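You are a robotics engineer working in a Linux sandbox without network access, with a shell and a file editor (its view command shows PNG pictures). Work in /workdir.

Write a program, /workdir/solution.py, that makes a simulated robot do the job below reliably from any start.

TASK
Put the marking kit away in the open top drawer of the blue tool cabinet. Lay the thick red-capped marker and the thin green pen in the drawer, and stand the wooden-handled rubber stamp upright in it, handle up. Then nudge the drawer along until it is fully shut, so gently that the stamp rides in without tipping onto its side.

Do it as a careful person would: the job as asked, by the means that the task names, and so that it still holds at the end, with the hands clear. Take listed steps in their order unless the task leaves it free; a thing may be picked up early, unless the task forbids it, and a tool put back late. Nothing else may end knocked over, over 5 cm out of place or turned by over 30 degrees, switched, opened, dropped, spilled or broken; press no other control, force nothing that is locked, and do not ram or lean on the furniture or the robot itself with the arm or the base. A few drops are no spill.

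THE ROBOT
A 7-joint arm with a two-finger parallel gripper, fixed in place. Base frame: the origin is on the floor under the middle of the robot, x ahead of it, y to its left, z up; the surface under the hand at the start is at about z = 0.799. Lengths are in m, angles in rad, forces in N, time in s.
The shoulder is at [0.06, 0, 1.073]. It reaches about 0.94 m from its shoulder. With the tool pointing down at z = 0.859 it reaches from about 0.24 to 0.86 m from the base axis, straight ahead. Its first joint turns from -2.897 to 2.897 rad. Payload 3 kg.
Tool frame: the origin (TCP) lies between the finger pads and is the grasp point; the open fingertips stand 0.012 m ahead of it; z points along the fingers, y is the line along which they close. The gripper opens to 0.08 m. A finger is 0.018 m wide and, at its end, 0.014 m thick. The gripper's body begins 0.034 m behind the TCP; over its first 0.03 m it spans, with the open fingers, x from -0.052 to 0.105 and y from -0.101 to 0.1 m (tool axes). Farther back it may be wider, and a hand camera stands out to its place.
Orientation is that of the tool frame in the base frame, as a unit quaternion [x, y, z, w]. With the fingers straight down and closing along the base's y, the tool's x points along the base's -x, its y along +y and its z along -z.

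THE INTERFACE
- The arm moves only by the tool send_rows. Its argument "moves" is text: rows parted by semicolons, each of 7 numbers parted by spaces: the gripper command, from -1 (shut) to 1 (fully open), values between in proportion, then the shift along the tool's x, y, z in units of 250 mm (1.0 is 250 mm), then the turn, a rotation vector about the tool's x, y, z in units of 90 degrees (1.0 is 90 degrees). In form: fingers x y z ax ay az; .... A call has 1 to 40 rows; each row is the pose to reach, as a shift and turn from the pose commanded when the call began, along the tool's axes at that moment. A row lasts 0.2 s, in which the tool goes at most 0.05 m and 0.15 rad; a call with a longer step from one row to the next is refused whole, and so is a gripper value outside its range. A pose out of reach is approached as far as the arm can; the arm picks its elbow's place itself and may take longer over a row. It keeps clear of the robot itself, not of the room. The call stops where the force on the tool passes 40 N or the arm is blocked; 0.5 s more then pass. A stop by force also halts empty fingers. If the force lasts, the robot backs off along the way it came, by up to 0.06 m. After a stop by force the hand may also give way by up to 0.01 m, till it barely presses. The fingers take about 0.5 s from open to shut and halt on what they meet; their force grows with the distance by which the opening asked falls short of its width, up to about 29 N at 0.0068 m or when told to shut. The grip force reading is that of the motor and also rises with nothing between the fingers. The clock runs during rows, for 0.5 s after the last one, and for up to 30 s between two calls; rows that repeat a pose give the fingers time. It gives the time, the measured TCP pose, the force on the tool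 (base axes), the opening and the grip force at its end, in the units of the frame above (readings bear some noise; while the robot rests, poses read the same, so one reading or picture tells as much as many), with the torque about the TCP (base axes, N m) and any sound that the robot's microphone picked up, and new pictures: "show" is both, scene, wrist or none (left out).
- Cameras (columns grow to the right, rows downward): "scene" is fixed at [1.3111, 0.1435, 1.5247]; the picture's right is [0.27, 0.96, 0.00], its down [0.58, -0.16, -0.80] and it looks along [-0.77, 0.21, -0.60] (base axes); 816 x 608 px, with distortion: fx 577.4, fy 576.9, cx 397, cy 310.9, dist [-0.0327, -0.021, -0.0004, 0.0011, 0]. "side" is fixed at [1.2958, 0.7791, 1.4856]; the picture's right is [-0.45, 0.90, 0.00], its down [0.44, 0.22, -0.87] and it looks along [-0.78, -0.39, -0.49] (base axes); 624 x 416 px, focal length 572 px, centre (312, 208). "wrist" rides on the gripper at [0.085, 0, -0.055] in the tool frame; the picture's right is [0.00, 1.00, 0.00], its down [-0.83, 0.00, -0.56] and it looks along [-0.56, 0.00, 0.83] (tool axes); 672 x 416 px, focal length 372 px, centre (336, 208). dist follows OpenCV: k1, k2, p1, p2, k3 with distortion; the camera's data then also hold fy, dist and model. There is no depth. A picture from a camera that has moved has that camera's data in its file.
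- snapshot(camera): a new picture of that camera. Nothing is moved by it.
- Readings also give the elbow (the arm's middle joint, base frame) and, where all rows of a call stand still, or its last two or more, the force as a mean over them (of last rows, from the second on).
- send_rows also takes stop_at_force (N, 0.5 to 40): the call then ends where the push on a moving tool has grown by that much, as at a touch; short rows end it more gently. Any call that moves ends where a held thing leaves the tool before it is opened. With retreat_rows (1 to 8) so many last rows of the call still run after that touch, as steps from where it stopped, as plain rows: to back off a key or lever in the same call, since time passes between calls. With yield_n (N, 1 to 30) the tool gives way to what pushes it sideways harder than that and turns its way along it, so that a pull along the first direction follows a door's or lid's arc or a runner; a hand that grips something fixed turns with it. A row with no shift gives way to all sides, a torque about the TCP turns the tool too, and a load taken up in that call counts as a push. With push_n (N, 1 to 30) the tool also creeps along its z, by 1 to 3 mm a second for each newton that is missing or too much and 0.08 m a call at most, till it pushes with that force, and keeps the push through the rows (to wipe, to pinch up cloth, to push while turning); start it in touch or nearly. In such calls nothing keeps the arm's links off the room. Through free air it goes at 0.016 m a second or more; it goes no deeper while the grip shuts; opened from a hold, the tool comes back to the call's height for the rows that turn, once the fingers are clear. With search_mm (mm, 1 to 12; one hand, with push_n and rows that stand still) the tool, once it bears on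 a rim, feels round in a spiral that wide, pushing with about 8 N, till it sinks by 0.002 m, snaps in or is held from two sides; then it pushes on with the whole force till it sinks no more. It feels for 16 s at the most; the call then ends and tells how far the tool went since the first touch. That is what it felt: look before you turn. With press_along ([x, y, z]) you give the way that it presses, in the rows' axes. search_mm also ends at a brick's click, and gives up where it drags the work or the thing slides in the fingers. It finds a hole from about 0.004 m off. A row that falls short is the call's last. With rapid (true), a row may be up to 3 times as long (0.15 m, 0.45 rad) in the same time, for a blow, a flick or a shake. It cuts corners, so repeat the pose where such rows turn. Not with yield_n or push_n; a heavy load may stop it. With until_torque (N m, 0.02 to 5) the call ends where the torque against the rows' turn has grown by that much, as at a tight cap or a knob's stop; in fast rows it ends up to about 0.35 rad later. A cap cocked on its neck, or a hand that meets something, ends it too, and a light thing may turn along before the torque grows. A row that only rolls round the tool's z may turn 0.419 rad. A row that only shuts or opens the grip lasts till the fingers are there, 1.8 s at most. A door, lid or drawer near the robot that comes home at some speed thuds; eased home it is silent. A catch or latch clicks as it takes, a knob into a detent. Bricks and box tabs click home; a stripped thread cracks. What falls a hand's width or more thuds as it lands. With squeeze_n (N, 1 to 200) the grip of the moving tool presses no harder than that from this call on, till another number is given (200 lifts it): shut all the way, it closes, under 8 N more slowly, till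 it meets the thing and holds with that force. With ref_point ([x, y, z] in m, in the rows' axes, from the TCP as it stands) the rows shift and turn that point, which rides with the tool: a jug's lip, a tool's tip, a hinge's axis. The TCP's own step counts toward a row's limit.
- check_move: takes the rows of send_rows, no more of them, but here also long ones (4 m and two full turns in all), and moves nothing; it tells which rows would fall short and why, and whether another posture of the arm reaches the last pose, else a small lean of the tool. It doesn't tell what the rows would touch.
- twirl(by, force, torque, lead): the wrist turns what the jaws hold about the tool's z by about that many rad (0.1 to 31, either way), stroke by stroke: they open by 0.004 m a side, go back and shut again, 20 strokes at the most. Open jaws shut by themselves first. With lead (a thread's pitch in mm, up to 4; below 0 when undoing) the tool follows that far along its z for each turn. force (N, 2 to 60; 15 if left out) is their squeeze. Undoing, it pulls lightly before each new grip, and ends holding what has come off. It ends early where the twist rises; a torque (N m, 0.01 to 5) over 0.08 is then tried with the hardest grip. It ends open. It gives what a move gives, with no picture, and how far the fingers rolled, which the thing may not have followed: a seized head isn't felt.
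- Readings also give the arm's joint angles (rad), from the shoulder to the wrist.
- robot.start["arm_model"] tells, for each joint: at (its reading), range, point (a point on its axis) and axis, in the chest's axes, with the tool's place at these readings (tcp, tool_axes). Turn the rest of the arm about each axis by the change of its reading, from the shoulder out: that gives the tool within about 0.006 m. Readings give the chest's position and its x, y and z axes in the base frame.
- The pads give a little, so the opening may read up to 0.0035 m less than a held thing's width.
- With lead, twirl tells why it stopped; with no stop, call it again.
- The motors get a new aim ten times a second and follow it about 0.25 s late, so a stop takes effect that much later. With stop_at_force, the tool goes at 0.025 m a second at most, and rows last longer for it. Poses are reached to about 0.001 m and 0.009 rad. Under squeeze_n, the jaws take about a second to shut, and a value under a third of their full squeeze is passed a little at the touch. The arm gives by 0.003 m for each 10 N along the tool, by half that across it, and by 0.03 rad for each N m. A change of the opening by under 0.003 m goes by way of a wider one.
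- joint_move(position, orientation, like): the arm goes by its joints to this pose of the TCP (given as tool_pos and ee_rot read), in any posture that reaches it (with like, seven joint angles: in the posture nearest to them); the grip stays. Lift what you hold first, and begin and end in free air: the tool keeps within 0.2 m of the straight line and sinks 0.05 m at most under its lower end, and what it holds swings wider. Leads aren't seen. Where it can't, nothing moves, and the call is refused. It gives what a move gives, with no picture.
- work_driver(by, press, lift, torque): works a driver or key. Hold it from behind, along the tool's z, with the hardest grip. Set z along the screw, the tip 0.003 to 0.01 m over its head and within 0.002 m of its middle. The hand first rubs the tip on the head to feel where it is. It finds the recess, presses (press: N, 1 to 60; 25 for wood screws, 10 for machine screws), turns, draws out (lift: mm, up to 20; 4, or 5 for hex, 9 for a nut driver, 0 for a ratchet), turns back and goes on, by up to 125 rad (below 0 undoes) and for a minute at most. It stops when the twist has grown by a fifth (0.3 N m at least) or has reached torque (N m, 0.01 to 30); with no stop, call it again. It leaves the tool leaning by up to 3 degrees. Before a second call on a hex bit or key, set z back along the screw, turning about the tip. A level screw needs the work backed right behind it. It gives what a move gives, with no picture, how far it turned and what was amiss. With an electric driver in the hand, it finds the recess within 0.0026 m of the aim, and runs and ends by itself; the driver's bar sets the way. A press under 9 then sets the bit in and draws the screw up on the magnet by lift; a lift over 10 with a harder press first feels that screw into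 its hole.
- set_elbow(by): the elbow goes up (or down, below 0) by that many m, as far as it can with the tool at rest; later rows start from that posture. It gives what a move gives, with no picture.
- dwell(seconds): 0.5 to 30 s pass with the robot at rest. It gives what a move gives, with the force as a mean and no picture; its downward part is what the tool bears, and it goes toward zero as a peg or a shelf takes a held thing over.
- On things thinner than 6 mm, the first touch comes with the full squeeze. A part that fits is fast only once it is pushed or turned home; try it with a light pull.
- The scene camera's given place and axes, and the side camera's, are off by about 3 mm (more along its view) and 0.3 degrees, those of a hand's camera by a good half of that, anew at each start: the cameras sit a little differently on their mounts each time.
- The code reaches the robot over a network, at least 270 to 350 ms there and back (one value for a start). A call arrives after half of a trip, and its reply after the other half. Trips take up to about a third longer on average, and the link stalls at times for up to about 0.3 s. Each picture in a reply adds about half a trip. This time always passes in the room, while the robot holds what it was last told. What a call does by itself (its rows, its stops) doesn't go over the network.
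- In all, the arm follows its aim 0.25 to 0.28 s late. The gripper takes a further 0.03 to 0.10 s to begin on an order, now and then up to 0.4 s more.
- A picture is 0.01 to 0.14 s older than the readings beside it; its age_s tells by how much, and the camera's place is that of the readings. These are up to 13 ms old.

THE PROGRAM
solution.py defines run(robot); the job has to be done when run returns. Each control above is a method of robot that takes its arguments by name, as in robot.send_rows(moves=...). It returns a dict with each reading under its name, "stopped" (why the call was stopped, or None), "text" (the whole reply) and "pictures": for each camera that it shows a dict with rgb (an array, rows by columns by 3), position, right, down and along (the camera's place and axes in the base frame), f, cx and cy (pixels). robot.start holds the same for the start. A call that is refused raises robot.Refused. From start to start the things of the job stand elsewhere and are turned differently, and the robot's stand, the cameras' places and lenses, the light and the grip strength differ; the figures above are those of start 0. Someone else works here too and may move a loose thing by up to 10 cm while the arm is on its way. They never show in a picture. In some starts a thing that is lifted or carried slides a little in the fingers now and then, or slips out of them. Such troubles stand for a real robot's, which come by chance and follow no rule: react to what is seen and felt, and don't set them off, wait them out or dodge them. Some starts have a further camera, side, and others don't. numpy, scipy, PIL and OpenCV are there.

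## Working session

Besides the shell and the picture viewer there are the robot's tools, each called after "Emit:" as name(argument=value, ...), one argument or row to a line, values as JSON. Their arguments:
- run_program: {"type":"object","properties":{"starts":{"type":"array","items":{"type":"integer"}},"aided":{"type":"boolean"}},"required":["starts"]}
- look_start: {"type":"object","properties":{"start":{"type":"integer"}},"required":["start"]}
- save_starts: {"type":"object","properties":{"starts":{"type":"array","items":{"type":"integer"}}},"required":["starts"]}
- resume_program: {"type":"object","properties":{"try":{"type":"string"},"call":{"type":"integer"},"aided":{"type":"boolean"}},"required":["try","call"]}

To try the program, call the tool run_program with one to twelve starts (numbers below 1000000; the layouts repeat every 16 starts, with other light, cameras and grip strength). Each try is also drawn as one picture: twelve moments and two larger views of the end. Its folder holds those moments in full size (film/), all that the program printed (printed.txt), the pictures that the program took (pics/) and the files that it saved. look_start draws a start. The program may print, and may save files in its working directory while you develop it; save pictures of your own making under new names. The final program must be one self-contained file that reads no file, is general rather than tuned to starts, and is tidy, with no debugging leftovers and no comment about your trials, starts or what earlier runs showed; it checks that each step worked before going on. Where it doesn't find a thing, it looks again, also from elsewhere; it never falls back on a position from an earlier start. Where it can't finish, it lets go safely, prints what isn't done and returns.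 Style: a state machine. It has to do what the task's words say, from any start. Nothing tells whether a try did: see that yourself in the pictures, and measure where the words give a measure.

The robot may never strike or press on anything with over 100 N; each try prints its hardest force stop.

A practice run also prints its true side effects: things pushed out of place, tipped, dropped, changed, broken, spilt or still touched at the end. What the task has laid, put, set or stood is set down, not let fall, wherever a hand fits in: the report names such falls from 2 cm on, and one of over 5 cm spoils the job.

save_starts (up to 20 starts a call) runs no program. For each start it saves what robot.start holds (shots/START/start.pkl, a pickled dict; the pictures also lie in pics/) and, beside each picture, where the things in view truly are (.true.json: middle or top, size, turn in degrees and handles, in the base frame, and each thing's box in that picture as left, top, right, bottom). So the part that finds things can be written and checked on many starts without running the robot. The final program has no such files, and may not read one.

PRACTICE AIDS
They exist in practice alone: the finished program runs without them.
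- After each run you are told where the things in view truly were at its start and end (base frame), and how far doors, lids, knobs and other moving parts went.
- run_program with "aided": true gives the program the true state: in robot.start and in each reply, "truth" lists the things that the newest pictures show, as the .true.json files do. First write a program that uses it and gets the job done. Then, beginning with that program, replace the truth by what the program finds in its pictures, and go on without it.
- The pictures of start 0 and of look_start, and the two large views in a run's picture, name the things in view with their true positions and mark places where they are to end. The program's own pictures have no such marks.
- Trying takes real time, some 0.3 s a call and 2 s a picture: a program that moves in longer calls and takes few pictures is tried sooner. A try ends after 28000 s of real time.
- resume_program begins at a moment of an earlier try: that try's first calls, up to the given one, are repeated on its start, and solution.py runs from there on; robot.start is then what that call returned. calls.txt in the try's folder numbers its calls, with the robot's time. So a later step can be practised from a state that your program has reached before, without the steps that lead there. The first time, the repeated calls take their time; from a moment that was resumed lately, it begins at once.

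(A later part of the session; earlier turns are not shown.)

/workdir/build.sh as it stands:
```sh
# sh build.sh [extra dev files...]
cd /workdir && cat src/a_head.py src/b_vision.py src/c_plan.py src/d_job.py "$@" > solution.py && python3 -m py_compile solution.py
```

```bash
cd /workdir && cat src/c_plan.py; cat dev/debug_tail.py; cat dev/log.py
```

```text
# --------------------------------------------------------------------------- the arm's shape and reach
# A stance is a pose of the tool as six numbers: x, y, z, its heading about the vertical,
# and its roll and pitch away from pointing down. Headings are not wrapped, so that going
# evenly from one stance to another turns the last joint the way round that it can go.

DOWN = np.diag([-1.0, 1.0, -1.0])
SHOULDER = np.array([0.06, 0.0, 1.073])
UPPER_ARM, FOREARM, FOREARM_BEND, WRIST_OFFSET, HAND_LENGTH = 0.3266, 0.3928, 0.2116, 0.088, 0.207
EASY_REACH, FULL_REACH = 0.685, 0.713
LAST_JOINT_MIDDLE, LAST_JOINT_SWING = -0.785, 2.86
FULL_OPENING = 0.08
WRIST_CAMERA = Frame(np.array([0.085, 0.0, -0.055]), turn([0, -0.596, 0]) @ yawed(np.pi / 2))
HAND_BOXES = (((-0.026, 0.026), (-0.102, 0.102), (-0.055, -0.034)), ((-0.033, 0.033), (-0.104, 0.104), (-0.12, -0.055)),
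              ((-0.053, -0.03), (-0.018, 0.018), (-0.088, -0.048)), ((0.07, 0.112), (-0.02, 0.02), (-0.09, -0.05)),
              ((0.033, 0.07), (-0.008, 0.008), (-0.105, -0.07)))
HAND_POINTS = np.vstack([skin(box, 0.021) for box in HAND_BOXES])
FLANGE_BALLS = np.array([[0, 0, -0.15], [0, 0, -0.2], [0, 0, -0.25], [-0.03, -0.03, -0.15]])


def finger_boxes(opening):
    half = opening / 2
    return [((-depth, depth), (side * (half + inner), side * (half + outer)), height)
            for side in (1, -1)
            for depth, inner, outer, height in ((0.009, 0, 0.014, (-0.01, 0.012)), (0.011, 0.008, 0.026, (-0.036, -0.012)))]


@functools.lru_cache(maxsize=None)
def finger_points(opening):
    return np.vstack([skin(box, 0.01) for box in finger_boxes(opening)])


def axes_of(stances):
    lean = np.concatenate([stances[..., 4:6], np.zeros_like(stances[..., :1])], -1)
    return yawed(stances[..., 3]) @ DOWN @ turn(lean)


def frame_of(stance):
    return Frame(stance[:3], axes_of(stance))


def placed(points, stances):
    """Points of the tool frame, in the base frame for each of the stances."""
    return points @ axes_of(stances).transpose(0, 2, 1) + stances[:, None, :3]


class Posture(NamedTuple):
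    elbow: np.ndarray
    wrist: np.ndarray
    wrist_axis: np.ndarray
    stretch: np.ndarray
    twist: np.ndarray
    bend: np.ndarray
    last_joint: np.ndarray


def posture(places, axes):
    """How the arm holds the tool with its elbow up."""
    x, y, z = np.moveaxis(axes, -1, 0)
    flange = places - HAND_LENGTH * z
    forearm = unit(flange - SHOULDER)
    for _ in range(5):
        offset = unit(forearm - dot(forearm, z)[..., None] * z)
        wrist = flange - WRIST_OFFSET * offset
        stretch = np.linalg.norm(wrist - SHOULDER, axis=-1)
        ahead = unit(wrist - SHOULDER)
        above = unit(UP - ahead[..., 2:] * ahead)
        rise, dip = (np.arccos(np.clip((a * a + stretch ** 2 - b * b) / (2 * a * stretch), -1, 1))[..., None]
                     for a, b in ((UPPER_ARM, FOREARM), (FOREARM, UPPER_ARM)))
        forearm = np.cos(dip + FOREARM_BEND) * ahead - np.sin(dip + FOREARM_BEND) * above
    elbow = SHOULDER + UPPER_ARM * (np.cos(rise) * ahead + np.sin(rise) * above)
    wrist_axis = np.cross(z, offset)
    twist, bend = (np.arccos(np.clip(cosine, -1, 1)) for cosine in (dot(wrist_axis, np.cross(ahead, above)), dot(forearm, z)))
    last_joint = LAST_JOINT_MIDDLE + wrapped(np.arctan2(dot(offset, y), -dot(offset, x)) - LAST_JOINT_MIDDLE)
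    return Posture(elbow, wrist, wrist_axis, stretch, twist, bend, last_joint)


def stances_of(places, axes, last_joint=None):
    """The stances for poses of the tool."""
    level_z = axes[..., 2, :]
    lean = np.stack([level_z[..., 1], -level_z[..., 0], np.zeros(level_z.shape[:-1])], -1)
    lean = -unit(lean) * np.arccos(np.clip(-level_z[..., 2:], -1, 1))
    level = axes @ turn(-lean)
    heading = np.arctan2(-level[..., 1, 0], -level[..., 0, 0])
    if last_joint is None:
        last_joint = posture(places, axes).last_joint
    expected = np.arctan2(places[..., 1], places[..., 0] - SHOULDER[0]) - last_joint
    return np.concatenate([places, (expected + wrapped(heading - expected))[..., None], lean[..., :2]], -1)


def strain(stances):
    """0 for an easy posture, rising to 1 at the arm's limits."""
    arm = posture(stances[:, :3], axes_of(stances))
    return np.maximum.reduce([
        np.zeros(len(stances)),
        (arm.stretch - EASY_REACH) / (FULL_REACH - EASY_REACH),
        (0.29 - np.linalg.norm((arm.wrist - SHOULDER)[:, :2], axis=1)) / 0.10,
        (0.35 - np.linalg.norm((stances[:, :3] - SHOULDER)[:, :2], axis=1)) / 0.09,
        (arm.twist - 1.0) / 0.7,
        (0.6 - arm.bend) / 0.35,
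        (arm.bend - 2.2) / 0.3,
        (np.abs(arm.last_joint - LAST_JOINT_MIDDLE) - (LAST_JOINT_SWING - 0.55)) / 0.4])


def within_reach(stances, stretch=FULL_REACH - 0.0005):
    """Draw stances that lie too far out toward the shoulder."""
    stances = np.array(stances, float)
    for _ in range(2):
        arm = posture(stances[..., :3], axes_of(stances))
        stances[..., :2] -= unit((arm.wrist - SHOULDER)[..., :2]) * np.maximum(arm.stretch - stretch, 0)[..., None]
    return stances


def backed(stances, distance):
    """The stances moved back along the fingers."""
    return stances - distance * np.concatenate([axes_of(stances)[..., 2], np.zeros_like(stances[..., :3])], -1)


def lifted(stance, height):
    return within_reach(stance + [0, 0, height, 0, 0, 0])


def between(start, goal, shares):
    return within_reach(start + np.outer(shares, goal - start))


def limbs(stances):
    """Balls round the wrist and the forearm: middles for each stance, and radii."""
    arm = posture(stances[:, :3], axes_of(stances))
    wrist = arm.wrist[:, None] + arm.wrist_axis[:, None] * np.array([-0.055, 0, 0.055])[:, None]
    forearm = arm.wrist[:, None] + (arm.elbow - arm.wrist)[:, None] * np.array([0.25, 0.5, 0.75, 1])[:, None]
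    return np.concatenate([placed(FLANGE_BALLS, stances), wrist, forearm], 1), np.repeat([0.052, 0.062, 0.08], [4, 3, 4])


# --------------------------------------------------------------------------- planning

AMPLE = 0.02        # more room than this is no better
HOVER = 0.09        # how far before a grip the hand stops to look
TIP_GAP = 0.001     # left between fingertips and a surface
KNOB_DEPTH = 0.003  # how far past the middle of the stamp's knob the TCP goes


class Held(NamedTuple):
    shape: Shape
    frame: Frame        # in the tool frame
    width: float        # between the fingers

    @property
    def points(self):
        return self.frame.outward(self.shape.skin)

    @property
    def release_opening(self):
        return self.width + (0.03 if self.shape.stands else 0.018)


class Room:
    """What the arm has to keep clear of."""

    def __init__(self, cabinet, things, opening=None):
        self.cabinet, self.things = cabinet, things
        out = cabinet.opening if opening is None else opening
        across, inner = (-HALF_WIDTH, HALF_WIDTH), DRAWER_HALF_WIDTH
        self.floors = [(across, (0, DEPTH), (0, TOP_Z)), ((-inner, inner), (-out, 0), (0.7, DRAWER_Z))]
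        self.walls = [
            (across, (0, RIM_WIDTH), (0.7, RIM_Z)), (across, (DEPTH - RIM_WIDTH, DEPTH), (0.7, RIM_Z)),
            ((-inner - 0.02, inner + 0.02), (-out - HANDLE_DEPTH, -out + PANEL_THICKNESS), (0.7, PANEL_Z)),
            ((-2, 2), (DEPTH + 0.01, 1), (0, 3)), ((-2, -HALF_WIDTH - 0.34), (0, 1), (0, 3))]
        for side in (1, -1):
            self.walls += [((side * (HALF_WIDTH - RIM_WIDTH), side * HALF_WIDTH), (0, DEPTH), (0.7, RIM_Z)),
                           ((side * inner, side * (inner + 0.02)), (-out, 0), (0.7, DRAWER_SIDE_Z))]
        # Glassware hardly shows in pictures, so the part of the top that is beyond the kit is shunned.
        kit = [cabinet.frame.inward(seen.frame.place)[0] for seen in things.values() if seen.surface == "top"]
        self.walls.append(((max([0.0, *kit]) + 0.125, HALF_WIDTH + 0.1), (0.02, DEPTH), (TOP_Z, TOP_Z + 0.17)))

    def without(self, *shapes):
        room = copy.copy(self)
        room.things = {shape: seen for shape, seen in self.things.items() if shape not in shapes}
        return room

    def including(self, shape, seen):
        room = self.without(shape)
        room.things[shape] = seen
        return room

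    def from_things(self, points):
        gaps = [box_distance(shape.boxes, seen.frame.inward(points)) - 0.001 - 0.007 * seen.distance
                for shape, seen in self.things.items()]
        return np.min([np.ones(points.shape[:-1]), *gaps], 0)

    def distance(self, points):
        """From the nearest wall or thing."""
        return np.minimum(box_distance(self.walls, self.cabinet.frame.inward(points)) - 0.002, self.from_things(points))

    def height(self, points):
        """From the nearest surface that things lie on."""
        return box_distance(self.floors, self.cabinet.frame.inward(points))

    def from_cloth(self, points):
        return KDTree(self.cabinet.cloth).query(points, distance_upper_bound=0.05)[0]

    def spare(self, stances, opening, held=None, landing=True):
        """The room left at each stance, AMPLE at most. For a landing, fingertips and load may go down to a surface."""
        tips = finger_points(opening) if held is None else np.vstack([finger_points(opening), held.points])
        tips = placed(tips, stances)
        height = self.height(tips).min(1)
        if landing:
            height = np.where(height > -0.003, AMPLE, height)
        balls, radii = limbs(stances)
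        body = np.concatenate([placed(HAND_POINTS, stances), balls], 1)
        radii = np.concatenate([np.full(len(HAND_POINTS), 0.003), radii])
        gaps = np.minimum(self.distance(body), self.height(body)) - radii
        return np.minimum.reduce([height, self.distance(tips).min(1), gaps.min(1), np.full(len(stances), AMPLE)])

    def leg_spare(self, start, goal, opening, held, landing):
        count = int(max(np.linalg.norm((goal - start)[:3]) / 0.015, np.linalg.norm((goal - start)[3:]) / 0.12)) + 2
        stances = between(start, goal, np.linspace(0, 1, count))
        if strain(stances).max() > max(1.0, strain(stances[:1])[0]) + 0.05:
            return -1.0
        return self.spare(stances, opening, held, landing).min()

    def route(self, start, goal, opening, held=None):
        """Stances that lead up, across and down to the goal. None if there is no way.

        A load is carried as low as is safe; the empty hand passes over whatever may stand on the top."""
        heights = (1.065, 1.1, 1.13, 1.17, 1.22)
        if held is not None or np.linalg.norm((goal - start)[:2]) < 0.03:
            heights = (0.0, 1.0, 1.015, 1.03, 1.045, *heights)
        least = min(0.0, self.spare(start[None], opening, held)[0]) - 0.002
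        best, most = None, least
        for height in heights:
            corner = [stance if stance[2] > height - 0.005 else within_reach([*stance[:2], height, *stance[3:]], 0.708)
                      for stance in (start, goal)]
            upright = min(self.leg_spare(start, corner[0], opening, held, True),
                          self.leg_spare(corner[1], goal, opening, held, True))
            if upright < least:
                continue
            spare = self.leg_spare(*corner, opening, held, False)
            if spare > most + 0.002:
                best, most = [*corner, goal], spare
            if spare > AMPLE - 0.003:
                break
        return best


def crowding(spare):
    return np.where(spare > 0, 1.5 * (1 - spare / AMPLE) ** 2, np.inf)


def effort(stances):
    value = strain(stances)
    return np.where(value <= 1, value ** 2, np.inf)


def cheapest(costs, surcharge, most, batch=80):
    """Indices in the order of cost plus surcharge; the surcharge is worked out only as far as needed."""
    order = np.argsort(costs)[:np.isfinite(costs).sum()]
    totals = np.full(len(costs), np.inf)
    for first in range(0, len(order), batch):
        chosen = order[first:first + batch]
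        totals[chosen] = costs[chosen] + surcharge(chosen)
        bound = costs[order[first + batch]] if first + batch < len(order) else np.inf
        while totals.min() < bound:
            index = totals.argmin()
            totals[index] = np.inf
            yield index
            most -= 1
            if most == 0:
                return


def travel(stances, start):
    return 0.3 * np.linalg.norm(stances[:, :3] - start[:3], axis=1) + 0.08 * np.linalg.norm(stances[:, 3:] - start[3:], axis=1)


def likeness(stances, shunned, radius):
    """How much each stance is like some that are to be shunned."""
    return sum(np.maximum(1 - np.abs(wrapped(stances[:, 3] - stance[3])), 0)
               * (np.linalg.norm(stances[:, :3] - stance[:3], axis=1) < radius) for stance in shunned)


class Destination(NamedTuple):
    surface: str
    rest: int
    spots: np.ndarray   # x, y and the turn away from the drawer's travel, in the cabinet's frame
    costs: np.ndarray


def spots_on(cabinet, surface, margin):
    (left, right), (front, back), _ = cabinet.surfaces()[surface]
    back = back if surface == "top" else 0.0
    return grid(np.arange(left + 0.06, right - 0.05, 0.03), np.arange(front + margin, back - 0.06, 0.03),
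                np.radians(np.arange(0, 360, 15)))


def in_drawer(room, shape):
    """The stamp goes in the middle, the rods beside it. Lengthwise to the travel, none rolls or tips easily."""
    spots = spots_on(room.cabinet, "drawer", 0.08)
    x, y, skew = spots.T
    aside = 4 * np.abs(x) if shape.stands else 8 * np.maximum(0.15 - np.abs(x), 0)
    middle = (PANEL_THICKNESS - room.cabinet.opening) / 2
    return Destination("drawer", 0, spots, aside + 2 * np.abs(y - middle) + 0.6 * np.abs(np.sin(skew)))


def on_top(room, shape):
    """Out of the way of the other things."""
    spots = spots_on(room.cabinet, "top", 0.05)
    free = room.without(shape).from_things(room.cabinet.frame.outward(spots * [1, 1, 0] + TOP_Z * UP))
    return Destination("top", 0, spots, 30 * np.maximum(0.16 - free, 0) + 3 * np.abs(spots[:, 1] - DEPTH / 3))


def for_standing_up(room, shape, start):
    """Places in the drawer from which the fallen stamp, lying as it does, could be stood up."""
    cabinet, rest = room.cabinet, room.things[shape].rest
    rotvec, height = shape.rests[rest]
    places = grid([0, -0.08, 0.08], [(PANEL_THICKNESS - cabinet.opening) / 2], np.radians([0, 180, 45, 135, 225, 315]))

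    def is_handy(spot):
        frame = Frame(np.array([*spot[:2], DRAWER_Z + height]), yawed(np.pi / 2 + spot[2]) @ turn(rotvec))
        then = room.including(shape, Sighting(cabinet.frame.carrying(frame), "drawer", rest, 1.5))
        return any(plan_grip(then, shape, start, destination(then, shape)) for destination in (in_drawer, on_top))

    spots = np.reshape(list(itertools.islice(filter(is_handy, places), 4)), (-1, 3))
    return Destination("drawer", rest, spots, 0.3 * np.arange(len(spots)))


class Grip(NamedTuple):
    stance: np.ndarray
    opening: float
    held: Held
    on_surface: bool    # whether the fingertips go right down


def grip_options(shape, rest, wanted_rest):
    """Rows of: which hold, the heading away from its direction, roll, pitch, skew, and the play of each finger."""
    if shape.stands and rest == 0:
        return grid([0], np.radians(np.arange(0, 360, 10)), [0], np.radians(np.arange(-50, 61, 5)), [0], [0.02, 0.012])
    if rest != wanted_rest:
        return grid([0], [0, np.pi], [0], np.radians(np.arange(-60, 61, 5)), [0, -0.25, 0.25], [0.014, 0.007])
    roll = 7 * shape.holds[0].width
    return grid(range(len(shape.holds)), [0, np.pi], [0, -roll, roll], np.radians(np.linspace(-25, 50, 10)),
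                [0, -0.3, 0.3, -0.55, 0.55, -0.8, 0.8], [0.011, 0.006])


def grips(room, shape, start, wanted_rest, shunned):
    """Ways to grip a thing, the best first."""
    seen = room.things[shape]
    floor = room.cabinet.surfaces()[seen.surface][2][0]
    which, heading, roll, pitch, skew, play = grip_options(shape, seen.rest, wanted_rest).T
    point, along, width = (np.array(values)[which.astype(int)] for values in zip(*shape.holds))
    along = along @ seen.frame.axes.T
    along[along[:, 2] > 0.99] = seen.frame.axes[:, 0]
    opening = np.minimum(2 * play + (width + 0.018 * np.abs(np.sin(skew))) / np.cos(skew), FULL_OPENING)
    spots = seen.frame.outward(point)
    axes = axes_of(np.column_stack([spots, np.arctan2(along[:, 1], along[:, 0]) + heading + skew, roll, pitch]))
    tip = np.column_stack([np.full(len(axes), 0.009), opening / 2 + 0.014, np.full(len(axes), 0.012)])
    room_below = (spots[:, 2] - floor - TIP_GAP - dot(np.abs(axes[:, 2]), tip)) / -axes[:, 2, 2]
    stances = stances_of(spots + np.minimum(room_below, KNOB_DEPTH)[:, None] * axes[..., 2], axes)

    up_later = seen.frame.axes @ turn(shape.rests[wanted_rest][0])[2]
    lean_now, lean_later = (np.arccos(np.clip(-axes[..., 2] @ up, -1, 1)) for up in (UP, up_later))
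    costs = (8 * np.linalg.norm(point, axis=1) + 0.6 * (lean_now ** 2 + lean_later ** 2) + 0.6 * (roll != 0)
             + 2 * np.abs(skew) + 0.3 * (play < play.max()) + 0.15 * np.abs(np.sin(heading))
             + 0.7 * np.minimum(pitch, 0) ** 2 + effort(stances) + travel(stances, start) + likeness(stances, shunned, 0.015))
    costs[(lean_later > 1.6) | (np.abs(along[:, 2]) > 0.6)] = np.inf
    others, own = room.without(shape), seen.frame.outward(shape.skin)

    def surcharge(chosen):
        local = (own - stances[chosen, None, :3]) @ axes[chosen]
        spare, cloth, astride = np.empty((3, len(chosen)))
        for gap in np.unique(opening[chosen]):
            same = opening[chosen] == gap
            group = stances[chosen[same]]
            spare[same] = np.minimum(others.spare(group, gap), others.spare(backed(group, 0.02), gap))
            cloth[same] = room.from_cloth(placed(finger_points(gap), group)).min(1)
            astride[same] = box_distance(finger_boxes(gap), local[same]).min(1)
        palm = box_distance(HAND_BOXES, local).min(1)
        # The closing fingers turn a thing that lies askew into line with them.
        swung = (own - spots[chosen, None]) @ yawed(-skew[chosen]) + spots[chosen, None]
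        blocked = (astride < 0.002) | ((skew[chosen] != 0) & (others.distance(swung).min(1) < 0.002))
        return crowding(np.minimum(spare, 2 * palm - 0.006)) + np.where(blocked, np.inf, 3 * (cloth < 0.007))

    for index in cheapest(costs, surcharge, 25):
        gripped = Frame(spots[index], yawed(skew[index])).carrying(Frame(seen.frame.place - spots[index], seen.frame.axes))
        held = Held(shape, gripped.seen_from(frame_of(stances[index])), width[index])
        yield Grip(stances[index], opening[index], held, room_below[index] <= KNOB_DEPTH)


def levelled(tool_axes, held, rest):
    """The tool's axes, turned as little as brings the held thing into that way of resting."""
    return swing(tool_axes @ held.frame.axes @ turn(held.shape.rests[rest][0])[2], UP) @ tool_axes


def landing_height(axes, held, floor, rest):
    """The TCP's height at which the held thing or a fingertip touches the floor."""
    resting = floor + held.shape.rests[rest][1] - axes[..., 2, :] @ held.frame.place
    tips = (axes[..., 2, :] @ finger_points(held.release_opening).T).min(-1)
    return np.maximum(resting, floor - tips)


def landings(room, held, start, destination):
    """Stances that set the held thing down, well apart from other things; the best first."""
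    cabinet, (surface, rest, spots, costs) = room.cabinet, destination
    if not len(spots):
        return
    floor = cabinet.surfaces()[surface][2][0]
    tool_axes = levelled(axes_of(start), held, rest)
    length = tool_axes @ held.frame.axes @ turn(held.shape.rests[rest][0])[0]
    axes = yawed(cabinet.stand[2] + np.pi / 2 + spots[:, 2] - np.arctan2(length[1], length[0])) @ tool_axes
    places = cabinet.frame.outward(spots) - axes @ held.frame.place
    places[:, 2] = landing_height(axes, held, floor, rest)
    stances = stances_of(places, axes)
    if placed(HAND_POINTS, stances[:1])[..., 2].min() < floor:
        return

    def surcharge(chosen):
        load = placed(held.points, stances[chosen])
        clear = np.minimum(room.distance(load), room.from_cloth(load)).min(1)
        spare = np.minimum(*(room.spare(backed(stances[chosen], by), held.release_opening) for by in (0.0, 0.05)))
        return 2 * crowding(np.minimum(spare, (clear - 0.015) / 2.5))

    for index in cheapest(costs + effort(stances) + 2 * travel(stances, start), surcharge, 12):
        yield stances[index]


def carry_route(room, held, start, destination):
    """The way to just above the best landing that can be reached. None if there is none."""
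    routes = (room.route(start, lifted(landing, 0.02), held.width, held) for landing in landings(room, held, start, destination))
    return next(filter(None, routes), None)


def plan_grip(room, shape, start, destination, shunned=()):
    """The best grip that can be reached and from which the thing can be taken to the destination, or None."""
    for grip in grips(room, shape, start, destination.rest, shunned):
        if (room.route(start, backed(grip.stance, HOVER), FULL_OPENING)
                and carry_route(room.without(shape), grip.held, lifted(grip.stance, 0.025), destination)):
            return grip
    return None


def viewpoints(room, points, start, shunned=()):
    """Stances from which the wrist camera shows the points, the best first; away from the shunned ones."""
    distance, heading, pitch = grid([0.24, 0.3, 0.36, 0.42, 0.5], np.radians(np.arange(0, 360, 15)),
                                    np.radians([-10, 0, 12, 24, 36])).T
    axes = axes_of(np.column_stack([np.zeros((len(pitch), 3)), heading, np.zeros(len(pitch)), pitch]))
    aim = unit(WRIST_CAMERA.axes @ [0, -0.12, 1])
    places = points.mean(0) - distance[:, None] * (axes @ aim) - axes @ WRIST_CAMERA.place
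    stances = within_reach(stances_of(places, axes), EASY_REACH)
    local = WRIST_CAMERA.inward((points - stances[:, None, :3]) @ axes)
    u, v = np.moveaxis(local[..., :2] / np.maximum(local[..., 2:], 1e-3), -1, 0)
    eyes = placed(WRIST_CAMERA.place[None], stances)
    shown = (np.abs(u) < 0.87) & (v > -0.53) & (v < np.where(np.abs(u) < 0.33, 0.53, 0.25)) & room.cabinet.in_sight(eyes, points)
    sight = unit(eyes[:, 0] - points.mean(0))
    costs = (4 * (1 - shown.mean(1)) + 1.5 * distance + 1.5 * (1 - sight[:, 2])
             + effort(stances) + travel(stances, start) + likeness(stances, shunned, 0.2))
    for index in cheapest(costs, lambda chosen: 3 * crowding(room.spare(stances[chosen], FULL_OPENING, landing=False)), 12):
        yield stances[index]


def nudges(room, start):
    """Stances in which the shut fingertips just touch the handle's lip, the best first."""
    cabinet = room.cabinet
    x, lean, heading = grid(np.arange(-0.15, 0.151, 0.05), [0.3, 0.42, 0.55], [np.pi / 2, -np.pi / 2]).T
    axes = turn(np.outer(lean, [1, 0, 0])) @ yawed(heading) @ DOWN
    tips = corners(((-0.009, 0.009), (0, 0), (0.012, 0.012))) @ axes.transpose(0, 2, 1)
    leading = tips[np.arange(len(x)), tips[..., 1].argmax(1)]
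    lip = np.column_stack([x, np.full(len(x), -cabinet.opening - HANDLE_DEPTH), np.full(len(x), HANDLE_LIP_Z)])
    stances = stances_of(cabinet.frame.outward(lip - leading), cabinet.frame.axes @ axes)
    inward = np.append(cabinet.frame.axes[:, 1], np.zeros(3))
    shut = Room(cabinet, {}, opening=0.0)
    costs = (3 * np.abs(x) + np.abs(lean - 0.42) + travel(stances, start)
             + np.max([effort(stances + run * inward) for run in np.linspace(-0.04, cabinet.opening + 0.02, 12)], 0)
             + crowding(shut.spare(stances + (cabinet.opening - 0.025) * inward, 0.0)))
    return [stances[index] for index in np.argsort(costs) if np.isfinite(costs[index])]




# ---- DEV ONLY
import time as _time
_dbg = open("debug.txt", "w")
def _log(*a):
    _dbg.write(" ".join(str(x) for x in a) + "\n"); _dbg.flush()
_print = print
def print(*a):
    _log("PRINT", *a); _print(*[str(x)[:70] for x in a])
_N = {'marker': 'marker pen', 'pen': 'pen', 'stamp': 'rubber stamp'}
_truth = {}
_calls = [0]
def _wrap_robot(robot):
    class R:
        start = robot.start; Refused = robot.Refused
        def __getattr__(self, name):
            f = getattr(robot, name)
            def g(**k):
                r = f(**k); _calls[0] += 1
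                if name == 'snapshot':
                    _truth.clear()
                for t in r.get('truth') or []:
                    _truth[t['name']] = t
                if name != 'snapshot':
                    o = {a: b for a, b in k.items() if a != 'moves'}
                    heard = [l for l in r['text'].split('\n') if l.startswith('heard')]
                    _log("   send", f"#{_calls[0]}", r["t"], k.get('moves', '').count(';') + 1 if name == 'send_rows' else name, r["tool_pos"], r["ft_force"], r["grip_width"], r["gripper_force"], r["joint angles"], o, r["stopped"], *heard)
                return r
            return g
    return R()
def _patch_state(name):
    f = getattr(Job, name)
    def g(self):
        t = _time.process_time()
        _log(name[3:].upper(), f"#{_calls[0]}", self.sought.name if name == 'do_search' else (self.move.shape.name + '>' + self.move.destination.surface + str(self.move.destination.rest) if self.move and name in ('do_approach', 'do_grip', 'do_carry', 'do_set_down') else ''))
        if name == 'do_grip':
            _log("   grip", np.round(self.move.grip.stance, 3), round(self.move.grip.opening, 3), np.round(self.move.grip.held.frame.place, 3))
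        try:
            return f(self)
        finally:
            if _time.process_time() - t > 4: _log("   cpu", name, round(_time.process_time() - t, 1))
    setattr(Job, name, g)
for _n in [n for n in dir(Job) if n.startswith('do_')]:
    _patch_state(_n)
_look = Job.look
def _look2(self, cameras=()):
    view, shown = _look(self, cameras)
    for shape in KIT:
        seen = self.things.get(shape)
        if seen is None:
            _log("   sees", shape.name, "NONE"); continue
        t = _truth.get(_N[shape.name]); err = ''
        if t:
            c = seen.frame.outward([0, 0, -0.025] if shape.stands else [0, 0, 0])
            err = f"err {np.linalg.norm((c - t['centre'])[:2]) * 1000:.0f}mm tilt {t.get('tilt')}"
        _log("   sees", shape.name, shape in shown, seen.surface, seen.rest, np.round(seen.frame.place, 4), round(np.degrees(np.arctan2(seen.frame.axes[1, 0], seen.frame.axes[0, 0]))), round(seen.distance, 2), np.round(match(view, shape, seen.frame)[1:], 2), err)
    _log("   cabinet", np.round(self.cabinet.stand, 4), self.cabinet.drawer_opening(view), len(self.cabinet.cloth))
    return view, shown
Job.look = _look2
_fit_held = fit_held
def fit_held(view, shape, tool, expected):
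    r = _fit_held(view, shape, tool, expected)
    _log("   held fit", None if r is None else (np.round(r.place - expected.place, 4), np.round(Rotation.from_matrix(r.axes @ expected.axes.T).as_rotvec(), 2), np.round(match(view, shape, tool.carrying(r))[1:], 2)), np.round(match(view, shape, tool.carrying(expected))[1:], 2))
    return r
_opening = Cabinet.drawer_opening
_confirm = Job.do_confirm
def _confirm2(self):
    felt = self.cabinet.opening
    def op(c, v):
        r = _opening(c, v); _log("   confirm felt", round(felt, 4), "seen", r); return r
    Cabinet.drawer_opening = op
    try: return _confirm(self)
    finally: Cabinet.drawer_opening = _opening
Job.do_confirm = _confirm2
def run(robot):
    Job(_wrap_robot(robot)).run()
import sys,re,glob,os
# usage: log.py RUN START [brief|all|joints] [from to]
d=glob.glob(f'/workdir/runs/{int(sys.argv[1]):03d}_start{sys.argv[2]}')[0]
f=d+'/debug.txt' if os.path.exists(d+'/debug.txt') else d+'/printed.txt'
mode=sys.argv[3] if len(sys.argv)>3 else 'brief'
out=[]
for l in open(f):
    l=l.rstrip()
    if l.startswith('   send'):
        if mode=='brief' and l.endswith('{} None'): continue
        if mode!='joints': l=re.sub(r' \[[^\]]*\] \{',' {',l)
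        l=l.replace("the force on the tool changed by as much as was asked; the commanded pose now lies on the row's line, as far along as the tool got",'force').replace("'stop_at_force': ",'F')
    if l.startswith('   sees') and ' False ' in l and mode=='brief': continue
    if l.startswith('   cabinet') and mode=='brief': continue
    out.append(re.sub(r' +',' ',l)[:200])
a=int(sys.argv[4]) if len(sys.argv)>4 else 0
b=int(sys.argv[5]) if len(sys.argv)>5 else None
print('\n'.join(out[a:b]))
```

```bash
cd /workdir && sh build.sh dev/debug_tail.py && ls runs
```

```text
002_start0
003_start0
004_start1
004_start2
004_start3
004_start4
004_start5
004_start6
005_start14
005_start2
005_start5
005_start9
```

Emit:
run_program(
  starts=[5,14,7,8],
  aided=true,
)

```text
start 5: the program ran to its end; ended at 304 s after 131 calls; force stops 0; side effects: none; picture: runs/006_start5/film.png
truly, at the start (base frame, m): marker pen middle [0.784, 0.445, 0.969], turned 36.0 degrees; top tool cabinet drawer inside top [0.636, 0.141, 0.799], turned -45.0 degrees; pen middle [0.69, 0.563, 0.965], turned -117.0 degrees; rubber stamp middle [0.692, 0.386, 0.999], turned -35.0 degrees; top tool cabinet drawer middle [0.565, 0.07, 0.841], slid to 0.36 (shut 0.0, open 0.375)
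truly, at the end (base frame, m): marker pen middle [0.976, 0.262, 0.807], turned -59.0 degrees; pen middle [0.744, 0.458, 0.803], turned 30.0 degrees; rubber stamp middle [0.867, 0.37, 0.838], turned -135.0 degrees; top tool cabinet drawer middle [0.82, 0.324, 0.841], slid to -0.0 (shut 0.0, open 0.375); polishing cloth middle [0.92, 0.381, 0.961]; lab beaker middle [1.025, 0.121, 1.007], turned 45.0 degrees; measuring jug middle [1.103, 0.311, 1.032], turned 45.0 degrees; second tool cabinet drawer middle [0.82, 0.324, 0.694], slid to 0.0 (shut 0.0, open 0.375)
truly, parts that move: top tool cabinet drawer slides from 0 (shut) to 375 (open) mm: 360 at the start, -0 to 360 on the way, -0 at the end; second tool cabinet drawer slides from 0 (shut) to 375 (open) mm: 0 at the start, 0 to 0 on the way, 0 at the end
grip: the marker is not where it was
carry: the stamp is no longer in the fingers
The kit is put away and the drawer is shut.

start 14: the program ran to its end; ended at 260 s after 109 calls; force stops 0; side effects: none; picture: runs/006_start14/film.png
truly, at the start (base frame, m): marker pen middle [0.49, 0.796, 0.969], turned 76.0 degrees; top tool cabinet drawer inside top [0.6, 0.349, 0.799], turned 0.0 degrees; pen middle [0.465, 0.538, 0.965], turned -176.0 degrees; rubber stamp middle [0.412, 0.718, 0.999], turned 13.0 degrees; top tool cabinet drawer middle [0.6, 0.249, 0.841], slid to 0.36 (shut 0.0, open 0.375); parts bin middle [-0.23, 0.69, 1.293], turned 0.0 degrees
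truly, at the end (base frame, m): marker pen middle [0.453, 0.732, 0.808], turned 105.0 degrees; pen middle [0.752, 0.671, 0.804], turned 89.0 degrees; rubber stamp middle [0.6, 0.675, 0.838], turned 90.0 degrees; top tool cabinet drawer middle [0.6, 0.609, 0.841], slid to -0.0 (shut 0.0, open 0.375); polishing cloth middle [0.631, 0.72, 0.961]; lab beaker middle [0.803, 0.61, 1.007], turned 90.0 degrees; measuring jug middle [0.81, 0.8, 1.032], turned 90.0 degrees; second tool cabinet drawer middle [0.6, 0.609, 0.694], slid to 0.0 (shut 0.0, open 0.375)
truly, parts that move: top tool cabinet drawer slides from 0 (shut) to 375 (open) mm: 360 at the start, -0 to 360 on the way, -0 at the end; second tool cabinet drawer slides from 0 (shut) to 375 (open) mm: 0 at the start, 0 to 0 on the way, 0 at the end; third tool cabinet drawer slides from 0 (shut) to 375 (open) mm: 0 at the start, 0 to 0 on the way, 0 at the end
The kit is put away and the drawer is shut.

start 7: the program ran to its end; ended at 220 s after 89 calls; force stops 0; side effects: none; picture: runs/006_start7/film.png
truly, at the start (base frame, m): marker pen middle [0.778, -0.269, 0.969], turned -76.0 degrees; top tool cabinet drawer inside top [0.349, -0.5, 0.799], turned -90.0 degrees; pen middle [0.584, -0.237, 0.965], turned -2.0 degrees; rubber stamp middle [0.898, -0.222, 0.999], turned -109.0 degrees; top tool cabinet drawer middle [0.249, -0.5, 0.841], slid to 0.36 (shut 0.0, open 0.375); parts bin middle [0.69, 0.33, 1.293], turned -90.0 degrees
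truly, at the end (base frame, m): marker pen middle [0.647, -0.65, 0.808], turned -120.0 degrees; pen middle [0.708, -0.355, 0.804], turned 0.0 degrees; rubber stamp middle [0.678, -0.503, 0.838], turned 0.0 degrees; top tool cabinet drawer middle [0.609, -0.5, 0.841], slid to -0.0 (shut 0.0, open 0.375); polishing cloth middle [0.72, -0.531, 0.961]; lab beaker middle [0.64, -0.73, 1.007], turned 0.0 degrees; measuring jug middle [0.8, -0.71, 1.032], turned 0.0 degrees; second tool cabinet drawer middle [0.609, -0.5, 0.694], slid to 0.0 (shut 0.0, open 0.375)
truly, parts that move: top tool cabinet drawer slides from 0 (shut) to 375 (open) mm: 360 at the start, -0 to 360 on the way, -0 at the end; second tool cabinet drawer slides from 0 (shut) to 375 (open) mm: 0 at the start, 0 to 0 on the way, 0 at the end; third tool cabinet drawer slides from 0 (shut) to 375 (open) mm: 0 at the start, 0 to 0 on the way, 0 at the end
The kit is put away and the drawer is shut.

start 8: the program ran to its end; ended at 243 s after 107 calls; force stops 0; side effects: none; picture: runs/006_start8/film.png
truly, at the start (base frame, m): marker pen middle [0.346, 0.604, 0.969], turned -163.0 degrees; top tool cabinet drawer inside top [0.5, 0.249, 0.799], turned 0.0 degrees; pen middle [0.252, 0.551, 0.965], turned 94.0 degrees; rubber stamp middle [0.323, 0.785, 0.999], turned -2.0 degrees; top tool cabinet drawer middle [0.5, 0.149, 0.841], slid to 0.36 (shut 0.0, open 0.375); parts bin middle [-0.33, 0.59, 1.293], turned 0.0 degrees
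truly, at the end (base frame, m): marker pen middle [0.65, 0.578, 0.808], turned -90.0 degrees; pen middle [0.562, 0.576, 0.804], turned 89.0 degrees; rubber stamp middle [0.471, 0.583, 0.838], turned 91.0 degrees; top tool cabinet drawer middle [0.5, 0.509, 0.841], slid to -0.0 (shut 0.0, open 0.375); polishing cloth middle [0.531, 0.62, 0.961]; lab beaker middle [0.73, 0.535, 1.007], turned 90.0 degrees; measuring jug middle [0.71, 0.7, 1.032], turned 90.0 degrees; second tool cabinet drawer middle [0.5, 0.509, 0.694], slid to 0.0 (shut 0.0, open 0.375)
truly, parts that move: top tool cabinet drawer slides from 0 (shut) to 375 (open) mm: 360 at the start, -0 to 360 on the way, -0 at the end; second tool cabinet drawer slides from 0 (shut) to 375 (open) mm: 0 at the start, 0 to 0 on the way, 0 at the end; third tool cabinet drawer slides from 0 (shut) to 375 (open) mm: 0 at the start, 0 to 0 on the way, 0 at the end
grip: the marker is not where it was
The kit is put away and the drawer is shut.
```

```bash
cd /workdir && python3 dev/log.py 6 5
```

```text
LOCATE #0
SURVEY #0
 sees marker True top 0 [0.7842 0.4477 0.969 ] 35 0.5 [0.97 0.89] err 3mm tilt 0
 sees pen True top 0 [0.6919 0.5641 0.965 ] -117 0.49 [0.9 1. ] err 2mm tilt 0
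 sees stamp True top 0 [0.69 0.3869 1.024 ] 145 0.39 [0.98 1. ] err 2mm tilt 0
CHOOSE #2
APPROACH #2 marker>drawer0
 sees marker True top 0 [0.7818 0.4442 0.969 ] 35 0.18 [0.95 1. ] err 2mm tilt 0
 sees pen True top 0 [0.6919 0.5641 0.965 ] -117 0.49 [0.91 0.56] err 2mm tilt 0
 sees stamp True top 0 [0.69 0.3869 1.024 ] 145 0.39 [0.9 0.42] err 2mm tilt 0
CHOOSE #7
GRIP #7 marker>drawer0
 grip [ 0.783 0.445 0.975 3.75 -0. 0.291] 0.039 [-0.003 -0. 0.005]
PRINT grip: the marker is not where it was
RECOVER #12
 sees pen True top 0 [0.6882 0.5604 0.965 ] -117 0.28 [0.95 1. ] err 3mm tilt 0
 sees stamp True top 0 [0.6908 0.3846 1.024 ] 147 0.26 [0.94 1. ] err 2mm tilt 0
CHOOSE #19
SEARCH #19 marker
 sees marker True top 0 [0.8329 0.5253 0.969 ] 37 0.49 [0.96 1. ] err 2mm tilt 0
 sees pen True top 0 [0.6892 0.5622 0.965 ] -117 0.46 [0.96 1. ] err 1mm tilt 0
 sees stamp True top 0 [0.6895 0.3861 1.024 ] 145 0.4 [1. 1.] err 3mm tilt 0
CHOOSE #23
APPROACH #23 marker>drawer0
 sees marker True top 0 [0.8329 0.5253 0.969 ] 37 0.49 [0.88 0.76] err 2mm tilt 0
 sees pen True top 0 [0.6892 0.5622 0.965 ] -117 0.46 [0.93 0.57] err 1mm tilt 0
CHOOSE #27
GRIP #27 marker>drawer0
 grip [ 0.792 0.496 0.976 3.495 -0. 0.582] 0.045 [0.038 0. 0.034]
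 sees marker True top 0 [0.8329 0.5253 0.969 ] 37 0.49 [0.9 0.8] err 2mm tilt 0
 send #32 60.4 10 [0.7868, 0.4944, 0.9819] [-0.9, 0.4, 0.6] 0.0448 0.0 {F5} None
 sees marker True top 0 [0.8329 0.5253 0.969 ] 37 0.49 [0.9 0.81] err 2mm tilt 0
 send #34 64.3 9 [0.7913, 0.4954, 0.9751] [0.2, -0.8, 1.1] 0.0448 0.0 {F3} stopped in row 9: force
CARRY #36 marker>drawer0
SET_DOWN #39 marker>drawer0
 send #40 87.4 30 [0.6944, 0.0547, 0.8138] [-0.3, 0.0, -0.2] 0.0159 40.9 {F3} stopped in row 20: force
 sees marker True drawer 0 [0.7205 0.0069 0.808 ] -59 0.21 [0.92 0.98] err 1mm tilt 54
CHOOSE #45
APPROACH #45 pen>drawer0
 sees pen True top 0 [0.6919 0.5675 0.965 ] -117 0.21 [0.87 1. ] err 5mm tilt 0
CHOOSE #50
GRIP #50 pen>drawer0
 grip [ 0.68 0.545 0.975 1.092 -0. -0.291] 0.032 [-0.021 0. 0.017]
 sees pen True top 0 [0.6919 0.5686 0.965 ] -117 0.18 [0.83 1. ] err 6mm tilt 0
 send #56 118.2 10 [0.6792, 0.5433, 0.9824] [0.4, -0.2, -0.2] 0.0317 0.1 {F5} None
 sees pen True top 0 [0.6924 0.5695 0.965 ] -117 0.15 [0.72 1. ] err 7mm tilt 0
 send #58 122.0 9 [0.6801, 0.545, 0.9745] [-0.6, -0.1, 0.7] 0.0314 0.1 {F3} stopped in row 9: force
CARRY #60 pen>drawer0
SET_DOWN #64 pen>drawer0
 send #65 146.9 30 [0.5079, 0.2162, 0.8132] [-0.7, -0.1, 1.2] 0.009 40.7 {F3} stopped in row 19: force
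 sees pen True drawer 0 [0.4846 0.2017 0.804 ] 30 0.21 [0.9 1. ] err 5mm tilt 18
CHOOSE #70
APPROACH #70 stamp>drawer0
 sees pen True drawer 0 [0.4857 0.2058 0.804 ] 30 0.49 [0.9 1. ] err 4mm tilt 18
 sees stamp True top 0 [0.6884 0.3863 1.024 ] 146 0.2 [0.99 1. ] err 4mm tilt 0
CHOOSE #75
GRIP #75 stamp>drawer0
 grip [ 0.688 0.386 1.021 2.543 -0. 0. ] 0.066 [ 0. 0. -0.003]
 sees pen True drawer 0 [0.4849 0.2053 0.804 ] 30 0.45 [0.92 1. ] err 4mm tilt 18
 sees stamp True top 0 [0.6884 0.3863 1.024 ] 146 0.16 [0.99 1. ] err 4mm tilt 0
 send #81 176.8 10 [0.6883, 0.3868, 1.0282] [-0.1, 0.2, -0.5] 0.066 0.0 {F5} None
 sees pen True drawer 0 [0.4849 0.2053 0.804 ] 30 0.45 [0.87 0.64] err 4mm tilt 18
 sees stamp True top 0 [0.6884 0.3863 1.024 ] 146 0.13 [0.9 1. ] err 4mm tilt 0
 send #83 180.2 7 [0.6881, 0.3863, 1.0216] [-0.4, -0.2, 0.2] 0.066 0.1 {F3} None
CARRY #85 stamp>drawer0
PRINT carry: the stamp is no longer in the fingers
RECOVER #88
 sees marker True drawer 0 [0.7243 0.0056 0.808 ] -60 0.32 [0.94 0.88] err 4mm tilt 54
 sees pen True drawer 0 [0.4849 0.2053 0.804 ] 30 0.45 [0.91 0.62] err 4mm tilt 18
 sees stamp True drawer 0 [0.5961 0.1351 0.863 ] 71 0.23 [0.99 1. ] err 3mm tilt 0
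CHOOSE #95
APPROACH #95 stamp>drawer0
 sees pen True drawer 0 [0.4887 0.2088 0.804 ] 29 0.27 [0.93 1. ] err 5mm tilt 18
 sees stamp True drawer 0 [0.5949 0.1345 0.863 ] 72 0.19 [0.99 1. ] err 3mm tilt 0
CHOOSE #98
GRIP #98 stamp>drawer0
 grip [ 0.595 0.134 0.86 1.252 -0. 0. ] 0.066 [ 0. 0. -0.003]
 sees pen True drawer 0 [0.4887 0.2088 0.804 ] 29 0.27 [0.88 0.77] err 5mm tilt 18
 sees stamp True drawer 0 [0.5952 0.1354 0.863 ] 71 0.16 [0.99 1. ] err 4mm tilt 0
 send #104 223.3 10 [0.5948, 0.1347, 0.8679] [-1.2, 0.0, 0.2] 0.0662 0.1 {F5} None
 sees pen True drawer 0 [0.4887 0.2088 0.804 ] 29 0.27 [0.91 0.43] err 5mm tilt 18
 sees stamp True drawer 0 [0.5952 0.1354 0.863 ] 71 0.13 [0.97 0.99] err 4mm tilt 0
 send #106 226.5 7 [0.5946, 0.1344, 0.86] [-0.9, 0.0, 0.2] 0.0662 0.0 {F3} None
CARRY #108 stamp>drawer0
SET_DOWN #109 stamp>drawer0
 held fit (array([-0.001 , 0. , 0.0023]), array([0., 0., 0.]), array([0.98, 0.84])) [0.97 0.81]
 send #111 240.7 30 [0.6123, 0.1186, 0.8604] [-0.8, -0.3, 0.8] 0.0252 39.7 {F3} stopped in row 19: force
 sees marker True drawer 0 [0.7243 0.0056 0.808 ] -60 0.32 [0.92 0.75] err 4mm tilt 54
 sees pen True drawer 0 [0.4887 0.2088 0.804 ] 29 0.27 [0.93 0.71] err 5mm tilt 18
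 sees stamp True drawer 0 [0.6128 0.1184 0.863 ] 45 0.21 [1. 1.] err 2mm tilt 0
CHOOSE #116
INSPECT #116
 sees marker True drawer 0 [0.7229 0.006 0.808 ] -60 0.53 [0.94 1. ] err 2mm tilt 54
 sees pen True drawer 0 [0.4889 0.2064 0.804 ] 30 0.52 [0.96 1. ] err 2mm tilt 18
 sees stamp True drawer 0 [0.6128 0.117 0.863 ] 45 0.47 [0.99 1. ] err 1mm tilt 0
NUDGE #119
 send #123 270.5 29 [0.4897, -0.0748, 0.923] [-2.8, -2.2, 0.6] 0.0 31.7 {F10} None
 send #124 284.2 40 [0.7162, 0.1522, 0.9231] [-1.7, -3.2, -1.6] 0.0 31.9 {F10} None
 send #125 290.4 34 [0.7362, 0.1716, 0.9242] [-1.3, -1.2, 0.6] 0.0 31.8 {F10} stopped in row 26: force heard: click
CONFIRM #127
 confirm felt 0.0 seen 0.0009999999999996123
PRINT The kit is put away and the drawer is shut.
```

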